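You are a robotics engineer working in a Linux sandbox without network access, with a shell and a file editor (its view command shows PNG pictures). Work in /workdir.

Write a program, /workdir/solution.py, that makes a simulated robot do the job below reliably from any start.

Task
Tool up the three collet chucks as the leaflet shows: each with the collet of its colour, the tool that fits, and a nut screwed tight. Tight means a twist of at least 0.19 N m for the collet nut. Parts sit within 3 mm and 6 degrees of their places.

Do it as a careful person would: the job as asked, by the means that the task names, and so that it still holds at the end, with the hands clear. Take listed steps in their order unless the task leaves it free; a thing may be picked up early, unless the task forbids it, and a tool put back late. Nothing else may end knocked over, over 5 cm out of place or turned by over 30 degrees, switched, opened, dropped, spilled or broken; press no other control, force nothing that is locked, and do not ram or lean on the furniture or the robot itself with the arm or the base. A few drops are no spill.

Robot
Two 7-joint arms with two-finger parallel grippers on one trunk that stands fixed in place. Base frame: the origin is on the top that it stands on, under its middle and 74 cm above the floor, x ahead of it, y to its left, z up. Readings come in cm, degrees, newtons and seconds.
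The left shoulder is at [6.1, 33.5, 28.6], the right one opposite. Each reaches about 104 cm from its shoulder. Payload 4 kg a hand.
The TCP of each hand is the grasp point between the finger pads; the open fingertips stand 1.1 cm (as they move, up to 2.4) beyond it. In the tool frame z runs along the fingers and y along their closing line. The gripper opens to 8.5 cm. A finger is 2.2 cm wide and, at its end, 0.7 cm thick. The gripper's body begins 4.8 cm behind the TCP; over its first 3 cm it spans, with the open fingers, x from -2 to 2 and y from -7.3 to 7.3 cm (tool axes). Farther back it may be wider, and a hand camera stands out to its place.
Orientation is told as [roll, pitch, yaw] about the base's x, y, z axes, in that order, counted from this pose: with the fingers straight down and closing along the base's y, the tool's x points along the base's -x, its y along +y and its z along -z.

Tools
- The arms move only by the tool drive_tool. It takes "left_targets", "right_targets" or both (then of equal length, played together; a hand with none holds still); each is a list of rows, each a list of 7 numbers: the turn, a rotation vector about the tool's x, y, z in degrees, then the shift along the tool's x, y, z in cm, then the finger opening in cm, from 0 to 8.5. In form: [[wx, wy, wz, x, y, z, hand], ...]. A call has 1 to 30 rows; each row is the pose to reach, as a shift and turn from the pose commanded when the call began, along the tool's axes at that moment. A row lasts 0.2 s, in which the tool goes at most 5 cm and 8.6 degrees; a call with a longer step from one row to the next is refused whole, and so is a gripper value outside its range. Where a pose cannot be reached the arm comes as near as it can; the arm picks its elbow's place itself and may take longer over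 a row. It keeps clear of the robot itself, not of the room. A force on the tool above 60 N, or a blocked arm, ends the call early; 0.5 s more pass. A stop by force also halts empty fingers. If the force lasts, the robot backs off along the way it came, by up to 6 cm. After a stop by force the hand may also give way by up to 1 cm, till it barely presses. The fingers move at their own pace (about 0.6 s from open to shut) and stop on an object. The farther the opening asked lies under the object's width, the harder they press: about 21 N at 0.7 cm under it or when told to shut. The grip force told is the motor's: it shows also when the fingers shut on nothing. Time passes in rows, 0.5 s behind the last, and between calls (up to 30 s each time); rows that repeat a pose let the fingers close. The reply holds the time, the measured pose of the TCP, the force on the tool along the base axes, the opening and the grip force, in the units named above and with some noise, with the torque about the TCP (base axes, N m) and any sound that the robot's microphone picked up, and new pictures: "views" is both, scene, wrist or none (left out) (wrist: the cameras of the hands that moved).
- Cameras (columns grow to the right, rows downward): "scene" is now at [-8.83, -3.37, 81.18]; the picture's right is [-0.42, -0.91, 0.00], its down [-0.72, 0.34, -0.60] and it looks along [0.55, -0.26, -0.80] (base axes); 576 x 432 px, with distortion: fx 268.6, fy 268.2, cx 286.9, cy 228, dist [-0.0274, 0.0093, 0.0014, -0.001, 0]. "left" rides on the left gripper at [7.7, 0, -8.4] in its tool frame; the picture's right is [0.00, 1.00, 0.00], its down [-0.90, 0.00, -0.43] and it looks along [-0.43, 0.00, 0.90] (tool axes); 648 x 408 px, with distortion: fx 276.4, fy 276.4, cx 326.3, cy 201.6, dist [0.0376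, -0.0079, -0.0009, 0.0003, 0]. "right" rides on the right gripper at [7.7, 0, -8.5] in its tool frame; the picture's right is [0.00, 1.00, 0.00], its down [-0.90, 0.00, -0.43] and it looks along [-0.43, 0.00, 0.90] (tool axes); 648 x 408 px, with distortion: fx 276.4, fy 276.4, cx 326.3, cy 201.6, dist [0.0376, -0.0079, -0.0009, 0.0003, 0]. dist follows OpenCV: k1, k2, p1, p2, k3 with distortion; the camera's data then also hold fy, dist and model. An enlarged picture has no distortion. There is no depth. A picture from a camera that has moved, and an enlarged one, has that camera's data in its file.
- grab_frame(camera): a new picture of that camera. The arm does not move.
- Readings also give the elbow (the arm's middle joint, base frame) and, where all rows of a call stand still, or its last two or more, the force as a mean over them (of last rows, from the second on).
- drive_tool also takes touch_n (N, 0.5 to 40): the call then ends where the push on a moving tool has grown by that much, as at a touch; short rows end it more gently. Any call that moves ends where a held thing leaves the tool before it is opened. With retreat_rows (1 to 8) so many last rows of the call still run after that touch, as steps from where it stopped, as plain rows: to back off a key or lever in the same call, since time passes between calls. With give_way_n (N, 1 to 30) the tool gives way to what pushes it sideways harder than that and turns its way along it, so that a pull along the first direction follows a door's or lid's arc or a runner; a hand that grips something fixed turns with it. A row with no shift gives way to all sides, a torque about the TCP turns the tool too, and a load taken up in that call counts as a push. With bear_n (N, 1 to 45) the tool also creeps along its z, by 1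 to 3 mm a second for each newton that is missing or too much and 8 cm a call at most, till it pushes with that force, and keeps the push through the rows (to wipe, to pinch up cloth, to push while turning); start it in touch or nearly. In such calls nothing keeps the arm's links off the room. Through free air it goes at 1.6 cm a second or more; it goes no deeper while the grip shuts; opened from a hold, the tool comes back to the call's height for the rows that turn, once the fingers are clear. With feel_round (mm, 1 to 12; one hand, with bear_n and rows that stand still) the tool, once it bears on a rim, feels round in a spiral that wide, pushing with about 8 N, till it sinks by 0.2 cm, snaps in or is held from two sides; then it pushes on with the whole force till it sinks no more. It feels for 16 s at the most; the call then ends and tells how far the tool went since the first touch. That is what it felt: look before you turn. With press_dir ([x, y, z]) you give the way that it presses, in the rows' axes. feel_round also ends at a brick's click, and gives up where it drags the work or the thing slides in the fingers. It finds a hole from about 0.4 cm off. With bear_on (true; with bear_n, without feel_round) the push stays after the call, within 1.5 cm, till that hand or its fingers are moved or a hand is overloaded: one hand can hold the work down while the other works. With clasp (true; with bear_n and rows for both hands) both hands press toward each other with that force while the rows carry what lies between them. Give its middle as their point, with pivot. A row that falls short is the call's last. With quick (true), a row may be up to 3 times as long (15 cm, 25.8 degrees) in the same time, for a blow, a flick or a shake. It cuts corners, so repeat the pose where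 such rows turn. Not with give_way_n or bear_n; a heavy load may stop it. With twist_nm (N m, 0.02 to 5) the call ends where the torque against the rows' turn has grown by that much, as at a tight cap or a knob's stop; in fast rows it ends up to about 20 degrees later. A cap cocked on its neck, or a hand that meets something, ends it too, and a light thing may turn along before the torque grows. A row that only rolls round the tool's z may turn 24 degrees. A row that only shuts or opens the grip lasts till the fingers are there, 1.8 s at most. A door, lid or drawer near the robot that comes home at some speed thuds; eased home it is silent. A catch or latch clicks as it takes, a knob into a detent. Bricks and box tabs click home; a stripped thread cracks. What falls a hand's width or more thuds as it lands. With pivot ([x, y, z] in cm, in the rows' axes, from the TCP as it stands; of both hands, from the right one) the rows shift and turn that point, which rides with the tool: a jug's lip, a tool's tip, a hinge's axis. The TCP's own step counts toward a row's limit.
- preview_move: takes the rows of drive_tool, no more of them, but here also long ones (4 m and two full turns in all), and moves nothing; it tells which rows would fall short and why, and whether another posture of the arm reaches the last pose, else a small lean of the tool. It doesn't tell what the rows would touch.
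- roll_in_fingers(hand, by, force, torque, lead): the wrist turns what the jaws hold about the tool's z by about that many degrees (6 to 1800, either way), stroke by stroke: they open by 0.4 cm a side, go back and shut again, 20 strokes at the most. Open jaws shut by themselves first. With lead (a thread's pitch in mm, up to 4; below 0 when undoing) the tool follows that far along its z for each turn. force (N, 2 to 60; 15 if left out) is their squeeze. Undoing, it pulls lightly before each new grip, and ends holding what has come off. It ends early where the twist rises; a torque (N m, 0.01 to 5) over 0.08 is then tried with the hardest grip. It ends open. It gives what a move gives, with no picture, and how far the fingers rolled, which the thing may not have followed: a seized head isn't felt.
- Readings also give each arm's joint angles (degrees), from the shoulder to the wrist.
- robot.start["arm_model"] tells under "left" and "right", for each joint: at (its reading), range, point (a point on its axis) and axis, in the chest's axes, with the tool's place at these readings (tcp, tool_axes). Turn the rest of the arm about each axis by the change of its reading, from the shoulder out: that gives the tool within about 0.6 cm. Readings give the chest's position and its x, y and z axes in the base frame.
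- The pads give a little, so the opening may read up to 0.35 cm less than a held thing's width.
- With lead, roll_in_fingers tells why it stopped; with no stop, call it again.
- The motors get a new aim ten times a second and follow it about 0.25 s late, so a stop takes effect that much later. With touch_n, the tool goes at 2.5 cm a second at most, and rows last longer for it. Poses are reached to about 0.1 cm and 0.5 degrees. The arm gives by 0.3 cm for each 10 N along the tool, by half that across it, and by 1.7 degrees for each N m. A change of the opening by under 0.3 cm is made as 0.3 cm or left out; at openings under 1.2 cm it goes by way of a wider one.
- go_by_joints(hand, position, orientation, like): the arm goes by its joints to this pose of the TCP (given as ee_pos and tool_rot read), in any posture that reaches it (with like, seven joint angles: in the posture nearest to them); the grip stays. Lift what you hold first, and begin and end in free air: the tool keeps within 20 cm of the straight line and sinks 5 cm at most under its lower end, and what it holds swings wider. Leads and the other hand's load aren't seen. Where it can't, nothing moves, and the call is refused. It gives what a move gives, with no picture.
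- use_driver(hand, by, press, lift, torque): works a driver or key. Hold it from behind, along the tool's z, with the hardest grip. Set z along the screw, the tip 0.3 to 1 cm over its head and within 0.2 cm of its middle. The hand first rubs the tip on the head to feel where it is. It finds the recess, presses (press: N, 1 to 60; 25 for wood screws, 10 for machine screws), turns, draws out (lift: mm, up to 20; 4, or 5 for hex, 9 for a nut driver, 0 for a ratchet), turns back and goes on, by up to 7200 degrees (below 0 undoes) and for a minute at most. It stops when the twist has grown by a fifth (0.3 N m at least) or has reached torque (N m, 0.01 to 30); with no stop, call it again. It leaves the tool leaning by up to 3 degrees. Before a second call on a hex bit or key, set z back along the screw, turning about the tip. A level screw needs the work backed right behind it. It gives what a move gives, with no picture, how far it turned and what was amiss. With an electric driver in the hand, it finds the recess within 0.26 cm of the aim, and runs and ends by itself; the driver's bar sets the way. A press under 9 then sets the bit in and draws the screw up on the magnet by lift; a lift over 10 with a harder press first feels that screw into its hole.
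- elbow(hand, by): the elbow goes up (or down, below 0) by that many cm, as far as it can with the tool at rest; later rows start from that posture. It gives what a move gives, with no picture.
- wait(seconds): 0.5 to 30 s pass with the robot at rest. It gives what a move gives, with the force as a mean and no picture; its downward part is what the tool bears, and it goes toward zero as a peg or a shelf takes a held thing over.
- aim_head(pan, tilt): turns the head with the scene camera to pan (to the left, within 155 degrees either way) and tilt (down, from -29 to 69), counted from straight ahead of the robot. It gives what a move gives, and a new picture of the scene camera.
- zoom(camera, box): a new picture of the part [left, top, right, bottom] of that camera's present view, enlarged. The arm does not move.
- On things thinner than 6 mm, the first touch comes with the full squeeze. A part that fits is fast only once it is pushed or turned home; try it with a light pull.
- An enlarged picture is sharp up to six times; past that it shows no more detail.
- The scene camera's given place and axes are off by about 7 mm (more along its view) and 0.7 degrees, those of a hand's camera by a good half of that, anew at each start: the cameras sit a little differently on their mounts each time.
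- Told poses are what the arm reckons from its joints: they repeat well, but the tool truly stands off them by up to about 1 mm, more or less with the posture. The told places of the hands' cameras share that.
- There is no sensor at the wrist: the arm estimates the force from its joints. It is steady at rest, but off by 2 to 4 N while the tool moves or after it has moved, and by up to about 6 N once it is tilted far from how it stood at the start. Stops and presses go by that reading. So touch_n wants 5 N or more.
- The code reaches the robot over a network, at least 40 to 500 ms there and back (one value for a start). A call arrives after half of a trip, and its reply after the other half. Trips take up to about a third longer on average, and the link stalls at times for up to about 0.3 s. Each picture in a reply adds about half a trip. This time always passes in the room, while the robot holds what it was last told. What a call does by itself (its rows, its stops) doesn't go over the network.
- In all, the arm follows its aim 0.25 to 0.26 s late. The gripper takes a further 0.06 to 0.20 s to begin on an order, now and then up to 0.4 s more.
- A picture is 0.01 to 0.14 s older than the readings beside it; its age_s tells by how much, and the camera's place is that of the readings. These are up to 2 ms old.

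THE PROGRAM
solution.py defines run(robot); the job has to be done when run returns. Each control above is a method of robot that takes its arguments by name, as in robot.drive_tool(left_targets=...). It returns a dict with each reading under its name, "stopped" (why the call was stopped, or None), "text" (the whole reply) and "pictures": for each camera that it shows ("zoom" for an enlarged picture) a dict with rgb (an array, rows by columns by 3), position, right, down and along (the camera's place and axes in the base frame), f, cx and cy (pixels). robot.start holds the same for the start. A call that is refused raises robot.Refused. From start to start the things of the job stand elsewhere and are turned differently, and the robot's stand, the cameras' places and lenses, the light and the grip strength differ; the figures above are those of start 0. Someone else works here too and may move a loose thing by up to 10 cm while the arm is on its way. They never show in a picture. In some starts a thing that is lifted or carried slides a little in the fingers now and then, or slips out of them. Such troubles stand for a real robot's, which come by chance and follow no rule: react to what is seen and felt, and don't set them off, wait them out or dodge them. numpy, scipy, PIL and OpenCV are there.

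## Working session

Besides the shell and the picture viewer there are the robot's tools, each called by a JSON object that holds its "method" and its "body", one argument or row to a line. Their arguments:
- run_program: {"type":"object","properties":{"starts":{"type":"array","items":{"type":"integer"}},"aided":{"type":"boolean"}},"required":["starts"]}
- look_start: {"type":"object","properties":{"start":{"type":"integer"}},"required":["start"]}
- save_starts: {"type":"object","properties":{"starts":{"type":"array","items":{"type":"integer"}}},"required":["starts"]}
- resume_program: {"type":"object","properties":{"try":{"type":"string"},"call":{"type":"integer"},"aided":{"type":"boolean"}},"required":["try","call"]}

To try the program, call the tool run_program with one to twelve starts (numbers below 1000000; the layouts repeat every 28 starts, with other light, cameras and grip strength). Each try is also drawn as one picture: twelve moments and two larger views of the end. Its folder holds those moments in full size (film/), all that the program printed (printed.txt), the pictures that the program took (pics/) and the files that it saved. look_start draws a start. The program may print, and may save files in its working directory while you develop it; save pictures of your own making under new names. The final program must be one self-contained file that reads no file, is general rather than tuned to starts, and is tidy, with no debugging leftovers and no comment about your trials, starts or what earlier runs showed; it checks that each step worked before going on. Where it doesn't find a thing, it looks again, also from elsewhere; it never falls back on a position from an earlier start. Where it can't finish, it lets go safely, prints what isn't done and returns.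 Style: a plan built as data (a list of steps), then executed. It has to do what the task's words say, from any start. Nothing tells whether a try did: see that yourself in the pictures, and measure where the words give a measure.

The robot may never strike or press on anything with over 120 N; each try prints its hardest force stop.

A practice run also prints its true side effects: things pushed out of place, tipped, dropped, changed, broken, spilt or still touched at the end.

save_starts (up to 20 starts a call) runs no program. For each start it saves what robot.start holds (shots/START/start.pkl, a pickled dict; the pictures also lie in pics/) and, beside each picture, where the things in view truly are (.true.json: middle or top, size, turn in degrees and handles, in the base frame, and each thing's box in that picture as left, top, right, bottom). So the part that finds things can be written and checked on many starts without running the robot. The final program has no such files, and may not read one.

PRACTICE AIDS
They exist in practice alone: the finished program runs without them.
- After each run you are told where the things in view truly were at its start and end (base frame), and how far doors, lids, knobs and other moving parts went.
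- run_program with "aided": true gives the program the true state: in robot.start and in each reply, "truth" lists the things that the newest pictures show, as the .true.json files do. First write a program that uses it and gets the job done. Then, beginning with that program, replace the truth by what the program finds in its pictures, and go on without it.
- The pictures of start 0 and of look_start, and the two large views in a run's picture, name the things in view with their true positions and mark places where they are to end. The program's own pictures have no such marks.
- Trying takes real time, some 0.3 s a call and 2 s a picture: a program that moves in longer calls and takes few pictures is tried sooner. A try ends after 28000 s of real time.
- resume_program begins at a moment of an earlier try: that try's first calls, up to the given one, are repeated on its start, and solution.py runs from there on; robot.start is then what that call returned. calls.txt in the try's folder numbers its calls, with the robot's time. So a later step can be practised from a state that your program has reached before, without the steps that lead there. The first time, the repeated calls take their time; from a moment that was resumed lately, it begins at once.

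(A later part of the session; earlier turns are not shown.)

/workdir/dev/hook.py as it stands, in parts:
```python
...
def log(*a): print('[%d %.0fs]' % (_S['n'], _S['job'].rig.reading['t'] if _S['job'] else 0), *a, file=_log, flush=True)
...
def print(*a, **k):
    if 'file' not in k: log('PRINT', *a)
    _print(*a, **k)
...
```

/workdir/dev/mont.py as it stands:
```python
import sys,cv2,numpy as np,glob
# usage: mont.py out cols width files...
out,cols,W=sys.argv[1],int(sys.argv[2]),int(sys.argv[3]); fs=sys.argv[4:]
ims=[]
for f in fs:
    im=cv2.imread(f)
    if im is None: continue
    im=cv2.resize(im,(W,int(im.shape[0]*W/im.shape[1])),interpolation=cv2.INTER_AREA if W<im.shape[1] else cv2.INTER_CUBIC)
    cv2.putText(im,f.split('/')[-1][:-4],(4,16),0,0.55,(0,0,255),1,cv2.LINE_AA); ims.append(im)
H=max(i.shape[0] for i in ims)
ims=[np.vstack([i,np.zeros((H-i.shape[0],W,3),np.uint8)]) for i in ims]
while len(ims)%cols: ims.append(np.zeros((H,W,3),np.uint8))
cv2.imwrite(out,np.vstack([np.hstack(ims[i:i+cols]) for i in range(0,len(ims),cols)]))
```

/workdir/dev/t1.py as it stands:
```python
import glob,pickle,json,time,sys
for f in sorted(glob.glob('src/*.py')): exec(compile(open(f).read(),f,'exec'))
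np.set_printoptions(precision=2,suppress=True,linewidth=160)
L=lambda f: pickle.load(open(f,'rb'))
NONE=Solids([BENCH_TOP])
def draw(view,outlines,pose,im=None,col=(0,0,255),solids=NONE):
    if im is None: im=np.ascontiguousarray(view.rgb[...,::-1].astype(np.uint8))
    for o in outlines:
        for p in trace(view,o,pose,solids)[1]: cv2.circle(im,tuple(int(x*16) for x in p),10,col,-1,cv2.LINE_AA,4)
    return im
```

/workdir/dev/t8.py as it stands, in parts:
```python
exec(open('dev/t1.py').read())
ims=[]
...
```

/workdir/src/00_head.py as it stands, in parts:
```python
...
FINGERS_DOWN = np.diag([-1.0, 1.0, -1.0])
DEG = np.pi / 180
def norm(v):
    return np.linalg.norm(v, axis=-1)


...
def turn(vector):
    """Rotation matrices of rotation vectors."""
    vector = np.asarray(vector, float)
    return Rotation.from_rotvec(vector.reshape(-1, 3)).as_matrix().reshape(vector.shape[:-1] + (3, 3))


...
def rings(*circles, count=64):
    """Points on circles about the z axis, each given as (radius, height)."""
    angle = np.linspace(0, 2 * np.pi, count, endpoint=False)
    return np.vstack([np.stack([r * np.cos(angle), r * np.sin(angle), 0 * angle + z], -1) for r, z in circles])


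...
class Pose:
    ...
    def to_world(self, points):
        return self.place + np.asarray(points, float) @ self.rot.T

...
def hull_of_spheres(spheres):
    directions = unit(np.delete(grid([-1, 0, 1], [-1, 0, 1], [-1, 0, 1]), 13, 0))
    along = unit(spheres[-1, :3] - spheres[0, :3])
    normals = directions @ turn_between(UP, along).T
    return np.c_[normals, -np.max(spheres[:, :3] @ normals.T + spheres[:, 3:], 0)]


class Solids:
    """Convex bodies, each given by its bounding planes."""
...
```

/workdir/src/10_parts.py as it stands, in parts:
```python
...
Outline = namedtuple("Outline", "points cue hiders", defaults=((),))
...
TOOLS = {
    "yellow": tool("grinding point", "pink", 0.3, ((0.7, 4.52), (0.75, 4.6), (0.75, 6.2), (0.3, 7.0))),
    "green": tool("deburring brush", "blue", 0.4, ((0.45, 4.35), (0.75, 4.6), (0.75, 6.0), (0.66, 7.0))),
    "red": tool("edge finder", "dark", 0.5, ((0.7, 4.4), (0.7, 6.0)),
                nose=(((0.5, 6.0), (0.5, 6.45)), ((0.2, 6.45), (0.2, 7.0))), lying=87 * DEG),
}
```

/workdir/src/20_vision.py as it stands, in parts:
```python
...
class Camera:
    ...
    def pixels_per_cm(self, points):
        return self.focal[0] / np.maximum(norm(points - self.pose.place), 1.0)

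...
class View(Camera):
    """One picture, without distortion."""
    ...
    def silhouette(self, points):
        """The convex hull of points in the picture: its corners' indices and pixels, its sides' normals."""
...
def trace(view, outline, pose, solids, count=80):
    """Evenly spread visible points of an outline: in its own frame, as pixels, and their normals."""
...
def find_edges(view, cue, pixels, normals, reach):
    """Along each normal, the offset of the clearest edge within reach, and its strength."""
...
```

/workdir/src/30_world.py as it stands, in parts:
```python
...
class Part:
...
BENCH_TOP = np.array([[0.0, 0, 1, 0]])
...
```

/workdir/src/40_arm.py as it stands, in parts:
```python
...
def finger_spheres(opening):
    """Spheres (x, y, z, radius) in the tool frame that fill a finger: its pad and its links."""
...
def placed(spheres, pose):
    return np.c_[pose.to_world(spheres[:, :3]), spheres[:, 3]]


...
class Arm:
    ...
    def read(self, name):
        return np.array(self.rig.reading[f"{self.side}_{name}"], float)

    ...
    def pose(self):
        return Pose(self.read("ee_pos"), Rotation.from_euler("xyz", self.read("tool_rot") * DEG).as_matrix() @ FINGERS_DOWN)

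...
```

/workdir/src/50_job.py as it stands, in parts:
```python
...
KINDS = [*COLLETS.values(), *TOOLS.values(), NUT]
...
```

View /tmp/m.png

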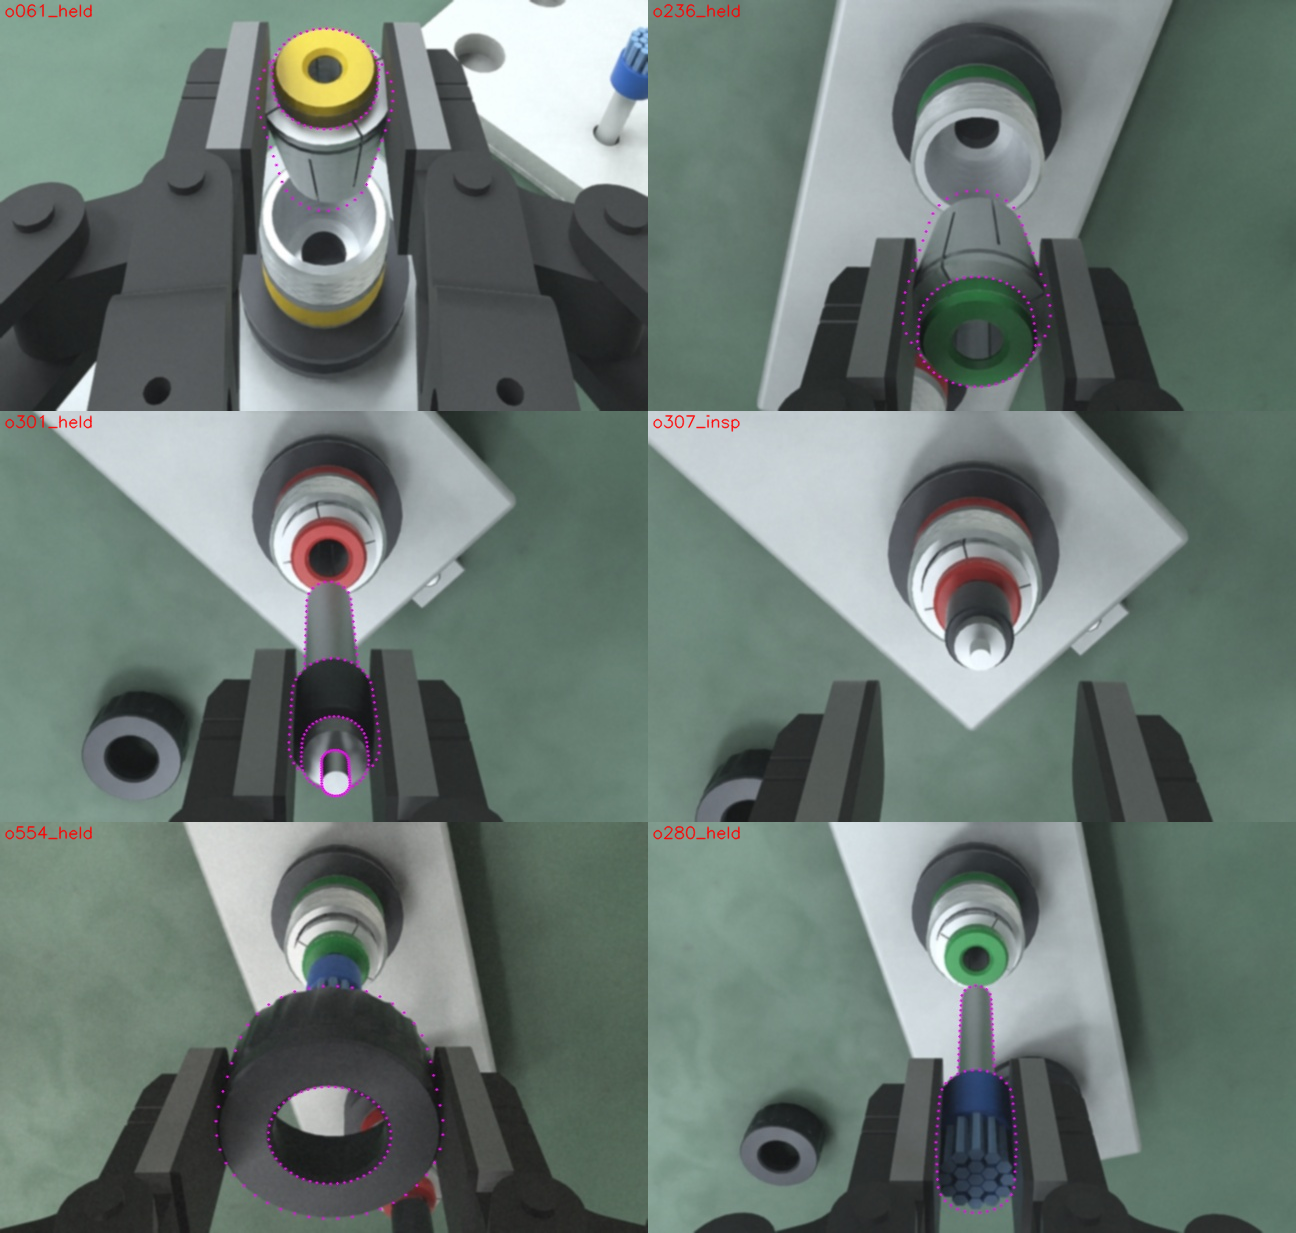

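```bash
cd /workdir; grep -E 'CAL|SURVEY' runs/013_start13/log.txt | head -3 | cut -c1-520; python3 - <<'E'
import json
t=json.load(open('shots/13/pics/000_scene.true.json')) if 0 else None
import glob
f=glob.glob('shots/13/**/*.true.json',recursive=True); print(f)
t=json.load(open([x for x in f if 'scene' in x][0]))
for x in (t if isinstance(t,list) else t['things']): print({k:v for k,v in x.items() if k!='box'})
E
grep -E '^\[(4[0-9]|5[0-9]) ' runs/013_start13/log.txt | cut -c1-170
```

```text
[13 32s] CAL left {'scene': array([-0.25,  0.06, -0.44,  0.06, -0.23,  0.69]), 'right': array([-0.,  0., -0., -0., -0.,  0.]), 'left': array([-0.06,  0.06, -0.92, -0.47,  0.37, -0.01])} block [29.56 22.68  0.  ] 44.915921611886866 ['red', 'green', 'yellow'] leaflet [51.38  9.36  0.  ] wall [[-0.71  0.71  0.   56.91]] 15
[23 59s] CAL right {'scene': array([-0.28,  0.06, -0.42,  0.06, -0.22,  0.79]), 'right': array([ 0.29,  0.1 ,  0.29, -0.1 ,  0.46,  0.1 ]), 'left': array([-0.03,  0.05, -0.91, -0.48,  0.29,  0.05])} block [29.6  22.69  0.  ] 44.81891147062832 ['red', 'green', 'yellow'] leaflet [51.4   9.34  0.  ] wall [[-0.71  0.71  0.   56.91]] 27
[33 64s] SURVEY [('grinding point', [51.5, 40.3, 3.9], 0), ('deburring brush', [47.6, 36.4, 3.9], 0), ('edge finder', [55.4, 44.2, 3.9], 0), ('nut', [4.4, -15.1, 1.0], 0), ('nut', [21.1, -1.2, 1.0], 0), ('green collet', [65.4, 49.3, 1.7], 0), ('nut', [30.7, 14.5, 1.0], 0), ('red collet', [51.9, 55.9, 1.7], 0), ('yellow collet', [34.9, 54.3, 1.7], 0)] missing []
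['shots/13/pics/000_scene.true.json', 'shots/13/pics/000_right.true.json', 'shots/13/pics/000_left.true.json']
{'name': 'yellow collet', 'centre': [35.0, 54.2, 1.7], 'size': [2.5, 2.5, 3.4], 'yaw': 178.0, 'tilt': 0, 'foot_top_z': [0.0, 3.4]}
{'name': 'grinding point', 'centre': [51.6, 40.3, 3.9], 'size': [1.5, 1.5, 7.0], 'yaw': -135.0, 'tilt': 0, 'foot_top_z': [0.4, 7.4]}
{'name': 'green collet', 'centre': [65.6, 49.3, 1.7], 'size': [2.5, 2.5, 3.4], 'yaw': 95.0, 'tilt': 0, 'foot_top_z': [0.0, 3.4]}
{'name': 'deburring brush', 'centre': [47.7, 36.4, 3.9], 'size': [1.5, 1.5, 7.0], 'yaw': -135.0, 'tilt': 0, 'foot_top_z': [0.4, 7.4]}
{'name': 'red collet', 'centre': [52.0, 55.8, 1.7], 'size': [2.5, 2.5, 3.4], 'yaw': 82.0, 'tilt': 0, 'foot_top_z': [0.0, 3.4]}
{'name': 'edge finder', 'centre': [55.5, 44.2, 3.9], 'size': [1.4, 1.4, 7.0], 'yaw': -135.0, 'tilt': 0, 'foot_top_z': [0.4, 7.4]}
{'name': 'collet nut', 'centre': [30.9, 14.5, 1.0], 'size': [4.2, 4.2, 2.0], 'yaw': 139.0, 'tilt': 0, 'foot_top_z': [0.0, 2.0]}
{'name': 'collet nut', 'centre': [21.4, -1.4, 1.0], 'size': [4.2, 4.2, 2.0], 'yaw': 95.0, 'tilt': 0, 'foot_top_z': [0.0, 2.0]}
{'name': 'collet nut', 'centre': [4.6, -15.3, 1.0], 'size': [4.2, 4.2, 2.0], 'yaw': 165.0, 'tilt': 0, 'foot_top_z': [0.0, 2.0]}
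{'name': 'leaflet', 'centre': [51.6, 9.3, 13.3], 'size': [42.0, 19.3, 26.5], 'yaw': -149.0, 'tilt': 0, 'foot_top_z': [0.0, 26.5]}
[40 84s] LOOK True yellow collet [34.71 53.84  1.7 ] sl0.0 ERR [-0.29 -0.36  0.  ] tilt 0
[41 85s]    drive l [34.67, 53.8, 4.17] [0.0, -0.3, 74.9] w 4.07 F [1.1, 0.3, 0.2] T -0.02 q [-37  33  -1 124   1  23 140] 
[42 86s]    drive l [34.67, 53.81, 4.18] [0.0, -0.3, 75.3] w 2.44 F [1.1, 0.4, 0.7] T -0.16 q [-37  33  -1 124   1  23 140] 
[43 90s]    drive l [34.69, 53.83, 11.12] [0.0, -0.3, 75.3] w 2.44 F [0.4, -0.2, -1.7] T 0.0 q [-38  23  -2 120   2  36 139] 
[44 93s]    go_by l [36.3, 29.34, 16.17] [-0.4, -0.2, 45.4] w 2.44 F [0.8, 0.2, -0.8] T 0.02 q [  4  12  -3 124   1  43 127] 
[44 93s] AT cost 2.7 cpu 0.0
[45 93s] HELD yellow collet [36.26 29.36 13.68] sl0.6 ERR [-0.34 -0.24 -0.02] tilt 1 in hand [0.03 0.05 4.19] [-0.01  0.   -1.  ]
[45 93s] CHUCK left yellow [36.23 29.45  6.4 ]
[46 96s]    drive l [36.25, 29.44, 14.09] [0.8, -0.5, 45.4] w 2.44 F [0.0, 0.2, -0.3] T 0.07 q [  5  15  -3 126   2  40 125] 
[47 96s] HELD yellow collet [36.25 29.52 11.61] sl0.4 ERR [-0.35 -0.18  0.01] tilt 0 in hand [-0.02  0.    4.18] [-0.01  0.01 -1.  ]
[47 96s] CHUCK left yellow [36.24 29.45  6.4 ]
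[48 98s]    drive l [36.26, 29.37, 14.24] [0.1, -0.4, 45.4] w 2.44 F [0.0, 0.1, -0.2] T -0.14 q [  5  14  -3 126   2  40 126] 
[49 98s] HELD yellow collet [36.23 29.37 11.75] sl0.5 ERR [-0.37 -0.23 -0.05] tilt 0 in hand [ 0.05 -0.    4.19] [-0.01  0.01 -1.  ]
[49 98s] CHUCK left yellow [36.24 29.42  6.4 ]
[50 100s]    drive l [36.25, 29.45, 14.18] [0.9, -0.4, 45.4] w 2.44 F [0.2, -0.1, -0.3] T 0.09 q [  5  15  -3 126   2  40 125] 
[51 100s] HELD yellow collet [36.22 29.5  11.69] sl0.1 ERR [-0.38 -0.2  -0.01] tilt 0 in hand [ 0.02 -0.01  4.19] [-0.01  0.01 -1.  ]
[51 100s] CHUCK left yellow [36.24 29.44  6.4 ]
[52 102s]    drive l [36.31, 29.34, 14.17] [0.9, -0.4, 45.4] w 2.44 F [0.4, 0.2, -0.2] T 0.06 q [  5  15  -3 125   2  40 125] 
[53 102s] HELD yellow collet [36.31 29.37 11.68] sl0.2 ERR [-0.39 -0.23 -0.02] tilt 0 in hand [ 0.01 -0.05  4.19] [-0.01  0.02 -1.  ]
[53 102s] CHUCK left yellow [36.24 29.42  6.4 ]
[54 103s]    drive l [36.24, 29.43, 14.22] [0.8, -0.4, 45.4] w 2.44 F [0.6, 0.1, -0.2] T 0.16 q [  5  15  -3 126   2  40 125] 
[55 103s] HELD yellow collet [36.22 29.48 11.73] sl0.4 ERR [-0.28 -0.22 -0.07] tilt 0 in hand [ 0.02 -0.02  4.19] [-0.01  0.02 -1.  ]
[55 103s] CHUCK left yellow [36.24 29.43  6.4 ]
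[56 105s]    drive l [36.24, 29.32, 14.21] [1.2, -0.8, 45.4] w 2.44 F [0.6, 0.1, -0.6] T 0.01 q [  6  15  -3 126   3  40 124] 
[57 109s]    drive l [36.18, 29.26, 12.04] [1.2, -0.6, 45.4] w 2.37 F [-1.2, -2.4, 0.8] T 0.0 q [  6  18  -3 127   3  36 124] 
[58 111s]    drive l [36.18, 29.26, 12.02] [1.2, -0.5, 45.4] w 4.03 F [1.0, 1.1, -0.1] T -0.03 q [  6  18  -3 127   3  36 124] 
[59 113s]    drive l [36.26, 29.32, 17.0] [1.1, -0.7, 45.4] w 4.07 F [1.4, 0.5, -1.6] T -0.06 q [  5  11  -4 123   3  46 125] 
```

```bash
cd /workdir; cat > dev/t6.py <<'E'
exec(open('dev/t1.py').read())
fs=sorted(glob.glob('runs/013_start*/k*_look.pkl'))
seen={}
for f in fs:
    d=L(f); 
    v=View(d['pic'],np.zeros(6)); p=Pose(*d['items'][0])
    seen.setdefault(d['keep'],[]).append((round(float(norm(v.pose.place-p.place)),1),f))
import os
out=[]
for k in ['yellow collet','green collet','grinding point','deburring brush','edge finder','nut']:
    c=sorted(seen[k]); f=c[0][1] if k!='yellow collet' else 'runs/013_start20/k051_look.pkl'
    print(k,c[0]); d=L(f); n='/tmp/%s.png'%k.replace(' ','_'); im=d['pic']['rgb'][...,::-1]; cv2.imwrite(n,im[:,120:528]); out.append(n)
os.system('python3 dev/mont.py /tmp/m.png 3 480 '+' '.join(out))
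E
python3 dev/t6.py
```

```text
yellow collet (14.5, 'runs/013_start13/k040_look.pkl')
green collet (14.4, 'runs/013_start13/k082_look.pkl')
grinding point (17.0, 'runs/013_start13/k140_look.pkl')
deburring brush (17.2, 'runs/013_start13/k162_look.pkl')
edge finder (17.0, 'runs/013_start13/k188_look.pkl')
nut (13.2, 'runs/013_start13/k247_look.pkl')
```

View /tmp/m.png

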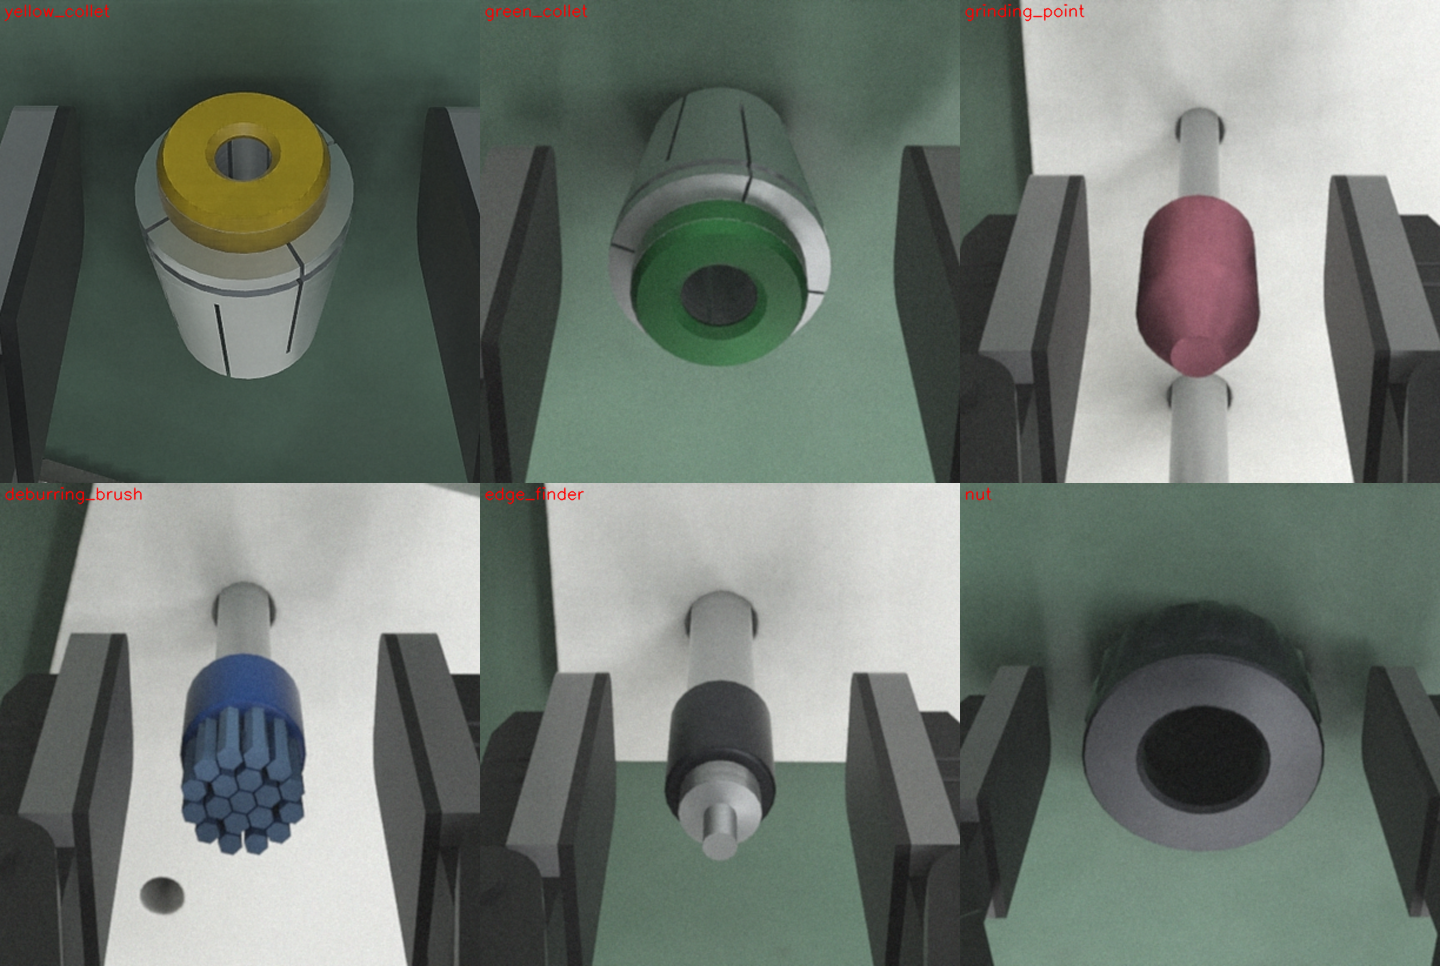

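```bash
cd /workdir; cat > dev/t7.py <<'E'
exec(open('dev/t1.py').read())
from scipy.sparse import lil_matrix
def m_collet(p,mark):
    cap=rings((p['rc'],p['z0']),(p['rc'],p['z1']),(p['rt'],3.4)); cone=rings((p['rf'],0),(p['R'],p['za']),(p['R'],p['zb']),(p['rc'],p['z0']))
    return [Outline(cap,mark),Outline(cone,'any',(cap,))]
def m_nut(p,mark): return [Outline(rings((p['Rf'],0),(p['R'],p['za']),(p['R'],p['z1']),(p['Rt'],2.0)),'dark'),Outline(rings((p['rh'],2.0)),'any')]
def m_tool(p,mark):
    h=rings((p['r0'],p['z0']),(p['R'],p['z1']),(p['R'],p['z2']),(p['rt'],p['zt'])); s=rings((p['rs']-p['ch'],0),(p['rs'],p['ch']),(p['rs'],4.6))
    if 'rn' in p:
        n1=rings((p['rn'],6.0),(p['rn'],p['zn'])); n2=rings((p['rp'],p['zn']),(p['rp'],7.0))
        return [Outline(h,mark,(n1,n2)),Outline(s,'any',(h,)),Outline(n1,'any',(n2,)),Outline(n2,'any')]
    return [Outline(h,mark),Outline(s,'any',(h,))]
M={'collet':(m_collet,dict(rc=.94,z0=3.0,z1=3.3,rt=.87,rf=.85,R=1.23,za=2.6,zb=2.75)),
 'nut':(m_nut,dict(Rf=2.0,za=.2,R=2.05,z1=1.85,Rt=1.95,rh=1.1)),
 'grinding point':(m_tool,dict(r0=.68,z0=4.5,z1=4.6,R=.75,z2=6.2,rt=.3,zt=7,rs=.3,ch=.04)),
 'deburring brush':(m_tool,dict(r0=.45,z0=4.35,z1=4.6,R=.75,z2=6.0,rt=.66,zt=7,rs=.4,ch=.04)),
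 'edge finder':(m_tool,dict(r0=.62,z0=4.4,z1=4.5,R=.7,z2=5.9,rt=.62,zt=6,rs=.5,ch=.04,rn=.5,zn=6.45,rp=.2))}
def load(name,pat):
    out=[]
    for f in sorted(glob.glob(pat)):
        d=L(f)
        if not d['items'] or not d['keep'].endswith(name): continue
        r=d['read']; cp=np.array(d['pic']['position']); side=min(('left','right'),key=lambda s:norm(np.array(r[s+'_ee_pos'])-cp))
        v=View(d['pic'],d['errs'][side]); pose=Pose(*d['items'][0]); kind=next(k for k in KINDS if k.name==d['keep'])
        t=[t for t in d['truth'] if t['name'].endswith(d['keep'])]
        mid=Part(kind,pose).middle
        if not t: continue
        t=min(t,key=lambda t:norm(np.array(t['centre'])-mid))
        if norm(np.array(t['centre'])-mid)>0.7: continue
        if 'insp' in f: pose=Pose(np.append(pose.place[:2],t['centre'][2]-kind.length/2))
        hand=Pose(np.array(r[side+'_ee_pos']),Rotation.from_euler('xyz',np.array(r[side+'_tool_rot'])*DEG).as_matrix()@FINGERS_DOWN)
        w=r[side+'_gripper_width']; hs=[BENCH_TOP]+([] if 'held' in f else [hull_of_spheres(placed(g,hand)) for g in finger_spheres(w)])
        if kind in TOOLS.values() and 'held' not in f: hs.append(np.array([[0,0,1,-(pose.place[2]+(1.8 if 'look' in f else 4.1))]]))
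        if 'collet' in name and 'insp' in f: hs.append(np.array([[0,0,1,-9.5]]))
        out.append(dict(f=f,v=v,pose=pose,kind=kind,solids=Solids(hs),hand=hand,t=t))
    return out
if __name__=='__main__':
  for name in sys.argv[1:]:
    make,p0=M[name]; keys=list(p0); D=load(name,'runs/013_*/k*.pkl')
    D=[d for i,d in enumerate(D) if 'held' not in d['f'] or i%3==0]
    x=np.zeros(len(keys)+5*len(D))
    def unpack(x):
        p={k:p0[k]+x[i] for i,k in enumerate(keys)}; q=x[len(keys):].reshape(-1,5)
        return p,[Pose(d['pose'].place+u[:3],turn([u[3],u[4],0])@d['pose'].rot) for d,u in zip(D,q)],q
    for it in range(4):
        p,poses,_=unpack(x); E=[]
        for d,pose in zip(D,poses):
            e=[]
            for o in make(p,d['kind'].mark):
                _,px,n=trace(d['v'],o,pose,d['solids'],60); off,s=find_edges(d['v'],o.cue,px,n,max(3,(0.12 if it<2 else .06)*d['v'].pixels_per_cm(pose.place)))
                e.append((px+off[:,None]*n)[s>0.2])
            E.append(e)
        def res(x,split=False):
            p,poses,q=unpack(x); R=[x[:len(keys)]/0.05]; outs=make(p,'x')
            for d,pose,e,u in zip(D,poses,E,q):
                r=[u/[1,1,.04,.004,.004]]
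                for o,pts in zip(outs,e):
                    _,c,n=d['v'].silhouette(pose.to_world(o.points)); g=np.max(np.sum((pts[:,None]-c)*n,-1),1)/2 if len(pts) else np.zeros(0)
                    r.append(g/(1+g*g*2)**.35)
                R.append(np.concatenate(r))
            return R if split else np.concatenate(R)
        R=res(x,True); S=lil_matrix((sum(map(len,R)),len(x))); S[:,:len(keys)]=1; a=len(R[0])
        for i,r in enumerate(R[1:]): S[a:a+len(r),len(keys)+5*i:len(keys)+5*i+5]=1; a+=len(r)
        x=least_squares(lambda y:res(y-1),x+1,jac_sparsity=S,diff_step=1e-3,max_nfev=12,x_scale='jac').x-1
    p,poses,q=unpack(x); print(name,len(D),{k:round(v,3) for k,v in p.items()},'rms',res(x).std().round(2),'dz',q[:,2].mean().round(3),q[:,2].std().round(3))
E
nproc; for n in collet nut 'grinding point' 'deburring brush' 'edge finder'; do OMP_NUM_THREADS=1 python3 dev/t7.py "$n" & done 2>&1 | sed 's/np.float64//g'; wait
```

```text
2
grinding point 10 {'r0': (0.667), 'z0': (4.502), 'z1': (4.627), 'R': (0.728), 'z2': (6.2), 'rt': (0.252), 'zt': (6.967), 'rs': (0.29), 'ch': (0.036)} rms 0.32 dz -0.0 0.031
deburring brush 14 {'r0': (0.45), 'z0': (4.35), 'z1': (4.635), 'R': (0.729), 'z2': (5.977), 'rt': (0.646), 'zt': (6.945), 'rs': (0.391), 'ch': (0.061)} rms 0.33 dz -0.001 0.014
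edge finder 8 {'r0': (0.62), 'z0': (4.4), 'z1': (4.424), 'R': (0.679), 'z2': (5.966), 'rt': (0.62), 'zt': (6.0), 'rs': (0.488), 'ch': (0.031), 'rn': (0.482), 'zn': (6.441), 'rp': (0.195)} rms 0.31 dz -0.001 0.042
nut 29 {'Rf': (1.998), 'za': (0.252), 'R': (2.03), 'z1': (1.912), 'Rt': (1.957), 'rh': (1.119)} rms 0.34 dz -0.001 0.038
collet 44 {'rc': (0.964), 'z0': (2.795), 'z1': (3.181), 'rt': (0.822), 'rf': (0.891), 'R': (1.255), 'za': (2.556), 'zb': (2.74)} rms 0.35 dz -0.004 0.044
```

```bash
cd /workdir; head -c 600 runs/013_start20/calls.txt; echo; cat > dev/t8.py <<'E'
import re,glob
for f in sorted(glob.glob('runs/013_*/log.txt')):
    L=open(f).read().split('\n'); C=open(f.replace('log','calls')).read().split('\n')
    for i,l in enumerate(L):
        if 'REFUSED' in l:
            n=int(l[1:].split()[0]); prev=[x for x in L[:i] if ']    ' in x][-1]
            print(f[5:16],re.sub(r' w .* q ',' q ',prev)[:120]); print('      ->',[c for c in C if re.match(r'\s*%d\b'%n,c)][0][:260])
E
python3 dev/t8.py | head -40
```

```text
1 2.1 s go_by_joints
2 5.1 s go_by_joints
3 6.2 s aim_head
4 7.6 s zoom
5 10.7 s go_by_joints
6 10.8 s grab_frame
7 14.8 s go_by_joints
8 14.8 s grab_frame
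9 20.6 s go_by_joints
10 20.6 s grab_frame
11 24.3 s go_by_joints
12 24.4 s grab_frame
13 29.5 s go_by_joints
14 32.4 s go_by_joints
15 32.5 s grab_frame
16 37.6 s go_by_joints
17 37.7 s grab_frame
18 42.2 s go_by_joints
19 42.2 s grab_frame
20 46.9 s go_by_joints
21 46.9 s grab_frame
22 51.7 s go_by_joints
23 51.7 s zoom
24 51.8 s zoom
25 51.9 s zoom
26 52.0 s zoom
27 52.0 s zoom
28 52.1 s zoom
29 57.2 s drive_tool
30 60.4 s go_by_joints
3
013_start13 [223 388s]    go_by r [29.87, -8.93, 68.12] [-28.1, -0.2, 134.3] q [ 42   0  -4  38   0 114 -91] 
      -> 224 389.1 s go_by_joints
013_start13 [223 388s]    go_by r [29.87, -8.93, 68.12] [-28.1, -0.2, 134.3] q [ 42   0  -4  38   0 114 -91] 
      -> 225 390.6 s drive_tool
013_start20 [54 97s]    drive l [45.87, -6.94, 9.8] [-0.2, -8.3, -55.4] q [  60   43   28   89  -29   47 -146] 
      -> 55 99.1 s go_by_joints
013_start20 [54 97s]    drive l [45.87, -6.94, 9.8] [-0.2, -8.3, -55.4] q [  60   43   28   89  -29   47 -146] 
      -> 56 102.1 s go_by_joints
013_start20 [340 429s]    go_by r [36.3, -3.76, 83.71] [-58.1, 12.3, 143.6] q [ 38   6  -4  16  -3 100 -74] 
      -> 341 438.3 s go_by_joints
013_start20 [417 586s]    go_by l [-35.67, 17.83, 38.99] [-2.1, 19.4, -0.7] q [122   6 -38  89  -1  67  22] 
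      -> 418 600.4 s go_by_joints
013_start20 [515 740s]    go_by r [35.61, -3.31, 83.88] [-59.0, 2.8, 137.2] q [ 46   6   4  16  -3 100 -86] 
      -> 516 741.7 s zoom
013_start20 [540 770s]    go_by r [32.28, 4.22, 88.76] [-69.1, -6.4, 137.2] q [  61    9   -6   11   16   91 -102] 
      -> 541 780.7 s drive_tool
```

```bash
cd /workdir; grep -h ' roll_' runs/013_start*/log.txt | cut -c1-420 | head -8; cat runs/013_start0/printed.txt | tail -12 | cut -c1-400; ls runs/013_start0 | grep -v -E '^[ko][0-9]'
```

```text
[439 841s]    roll_ r [48.49, -10.01, 11.3] [0.6, 0.3, -0.2] w 6.11 F [0.4, -0.7, -0.2] T -0.09 q [  58   43   49   96  -38   59 -176] ['fingers rolled: 930.0', 'strokes: 6']
[440 895s]    roll_ r [48.47, -10.0, 11.25] [-0.2, -0.3, 94.6] w 6.11 F [1.0, -0.1, -0.5] T -0.16 q [ 44  37  24  96 -19  51 -97] ['fingers rolled: 501.0', 'strokes: 5', 'stopped: the twist at the wrist rose to the torque asked for']
[467 1013s]    roll_ r [57.96, -9.99, 11.46] [-0.5, 0.6, 15.2] w 6.11 F [0.0, 1.1, -0.1] T 0.02 q [  45   50   42   76  -33   67 -166] ['fingers rolled: 900.0', 'strokes: 6']
[468 1067s]    roll_ r [58.02, -9.92, 11.27] [0.9, 1.2, 78.5] w 6.11 F [1.0, -0.1, -0.1] T -0.08 q [  37   48   26   74  -20   64 -111] ['fingers rolled: 502.0', 'strokes: 5', 'stopped: the twist at the wrist rose to the torque asked for']
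[285 571s]    roll_ l [36.34, 29.43, 11.68] [0.3, 0.1, -64.6] w 6.29 F [0.6, 0.0, 0.1] T -0.05 q [-45  48 -82 127  57  61 175] ['fingers rolled: 980.0', 'strokes: 6']
[286 625s]    roll_ l [36.42, 29.38, 11.61] [0.5, 0.0, 9.6] w 6.22 F [1.3, -0.6, -0.2] T 0.05 q [-42  40 -72 126  50  53 109] ['fingers rolled: 511.0', 'strokes: 5', 'stopped: the twist at the wrist rose to the torque asked for']
[334 769s]    roll_ r [29.71, 22.74, 11.37] [0.4, -0.4, 69.6] w 6.33 F [0.4, -1.7, 3.1] T 0.03 q [  80   51   29   67  -25   67 -162] ['fingers rolled: 890.0', 'strokes: 6']
[335 832s]    roll_ r [29.66, 22.66, 11.21] [-0.4, 0.0, -129.3] w 6.33 F [1.0, 0.1, 2.3] T -0.2 q [ 62  50 -10  66   8  64 -21] ['fingers rolled: 553.0', 'strokes: 6', 'stopped: the twist at the wrist rose to the torque asked for']
put the edge finder into the red chuck: the edge finder did not stay in the red chuck
put the edge finder into the red chuck: no edge finder was found
put the edge finder into the red chuck: no edge finder was found
put the edge finder into the red chuck: no edge finder was found
Not done: put the edge finder into the red chuck; set a nut on the red chuck; screw the nut of the red chuck tight
calls.txt
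film
film.png
log.txt
pics
printed.txt
solution.py
```

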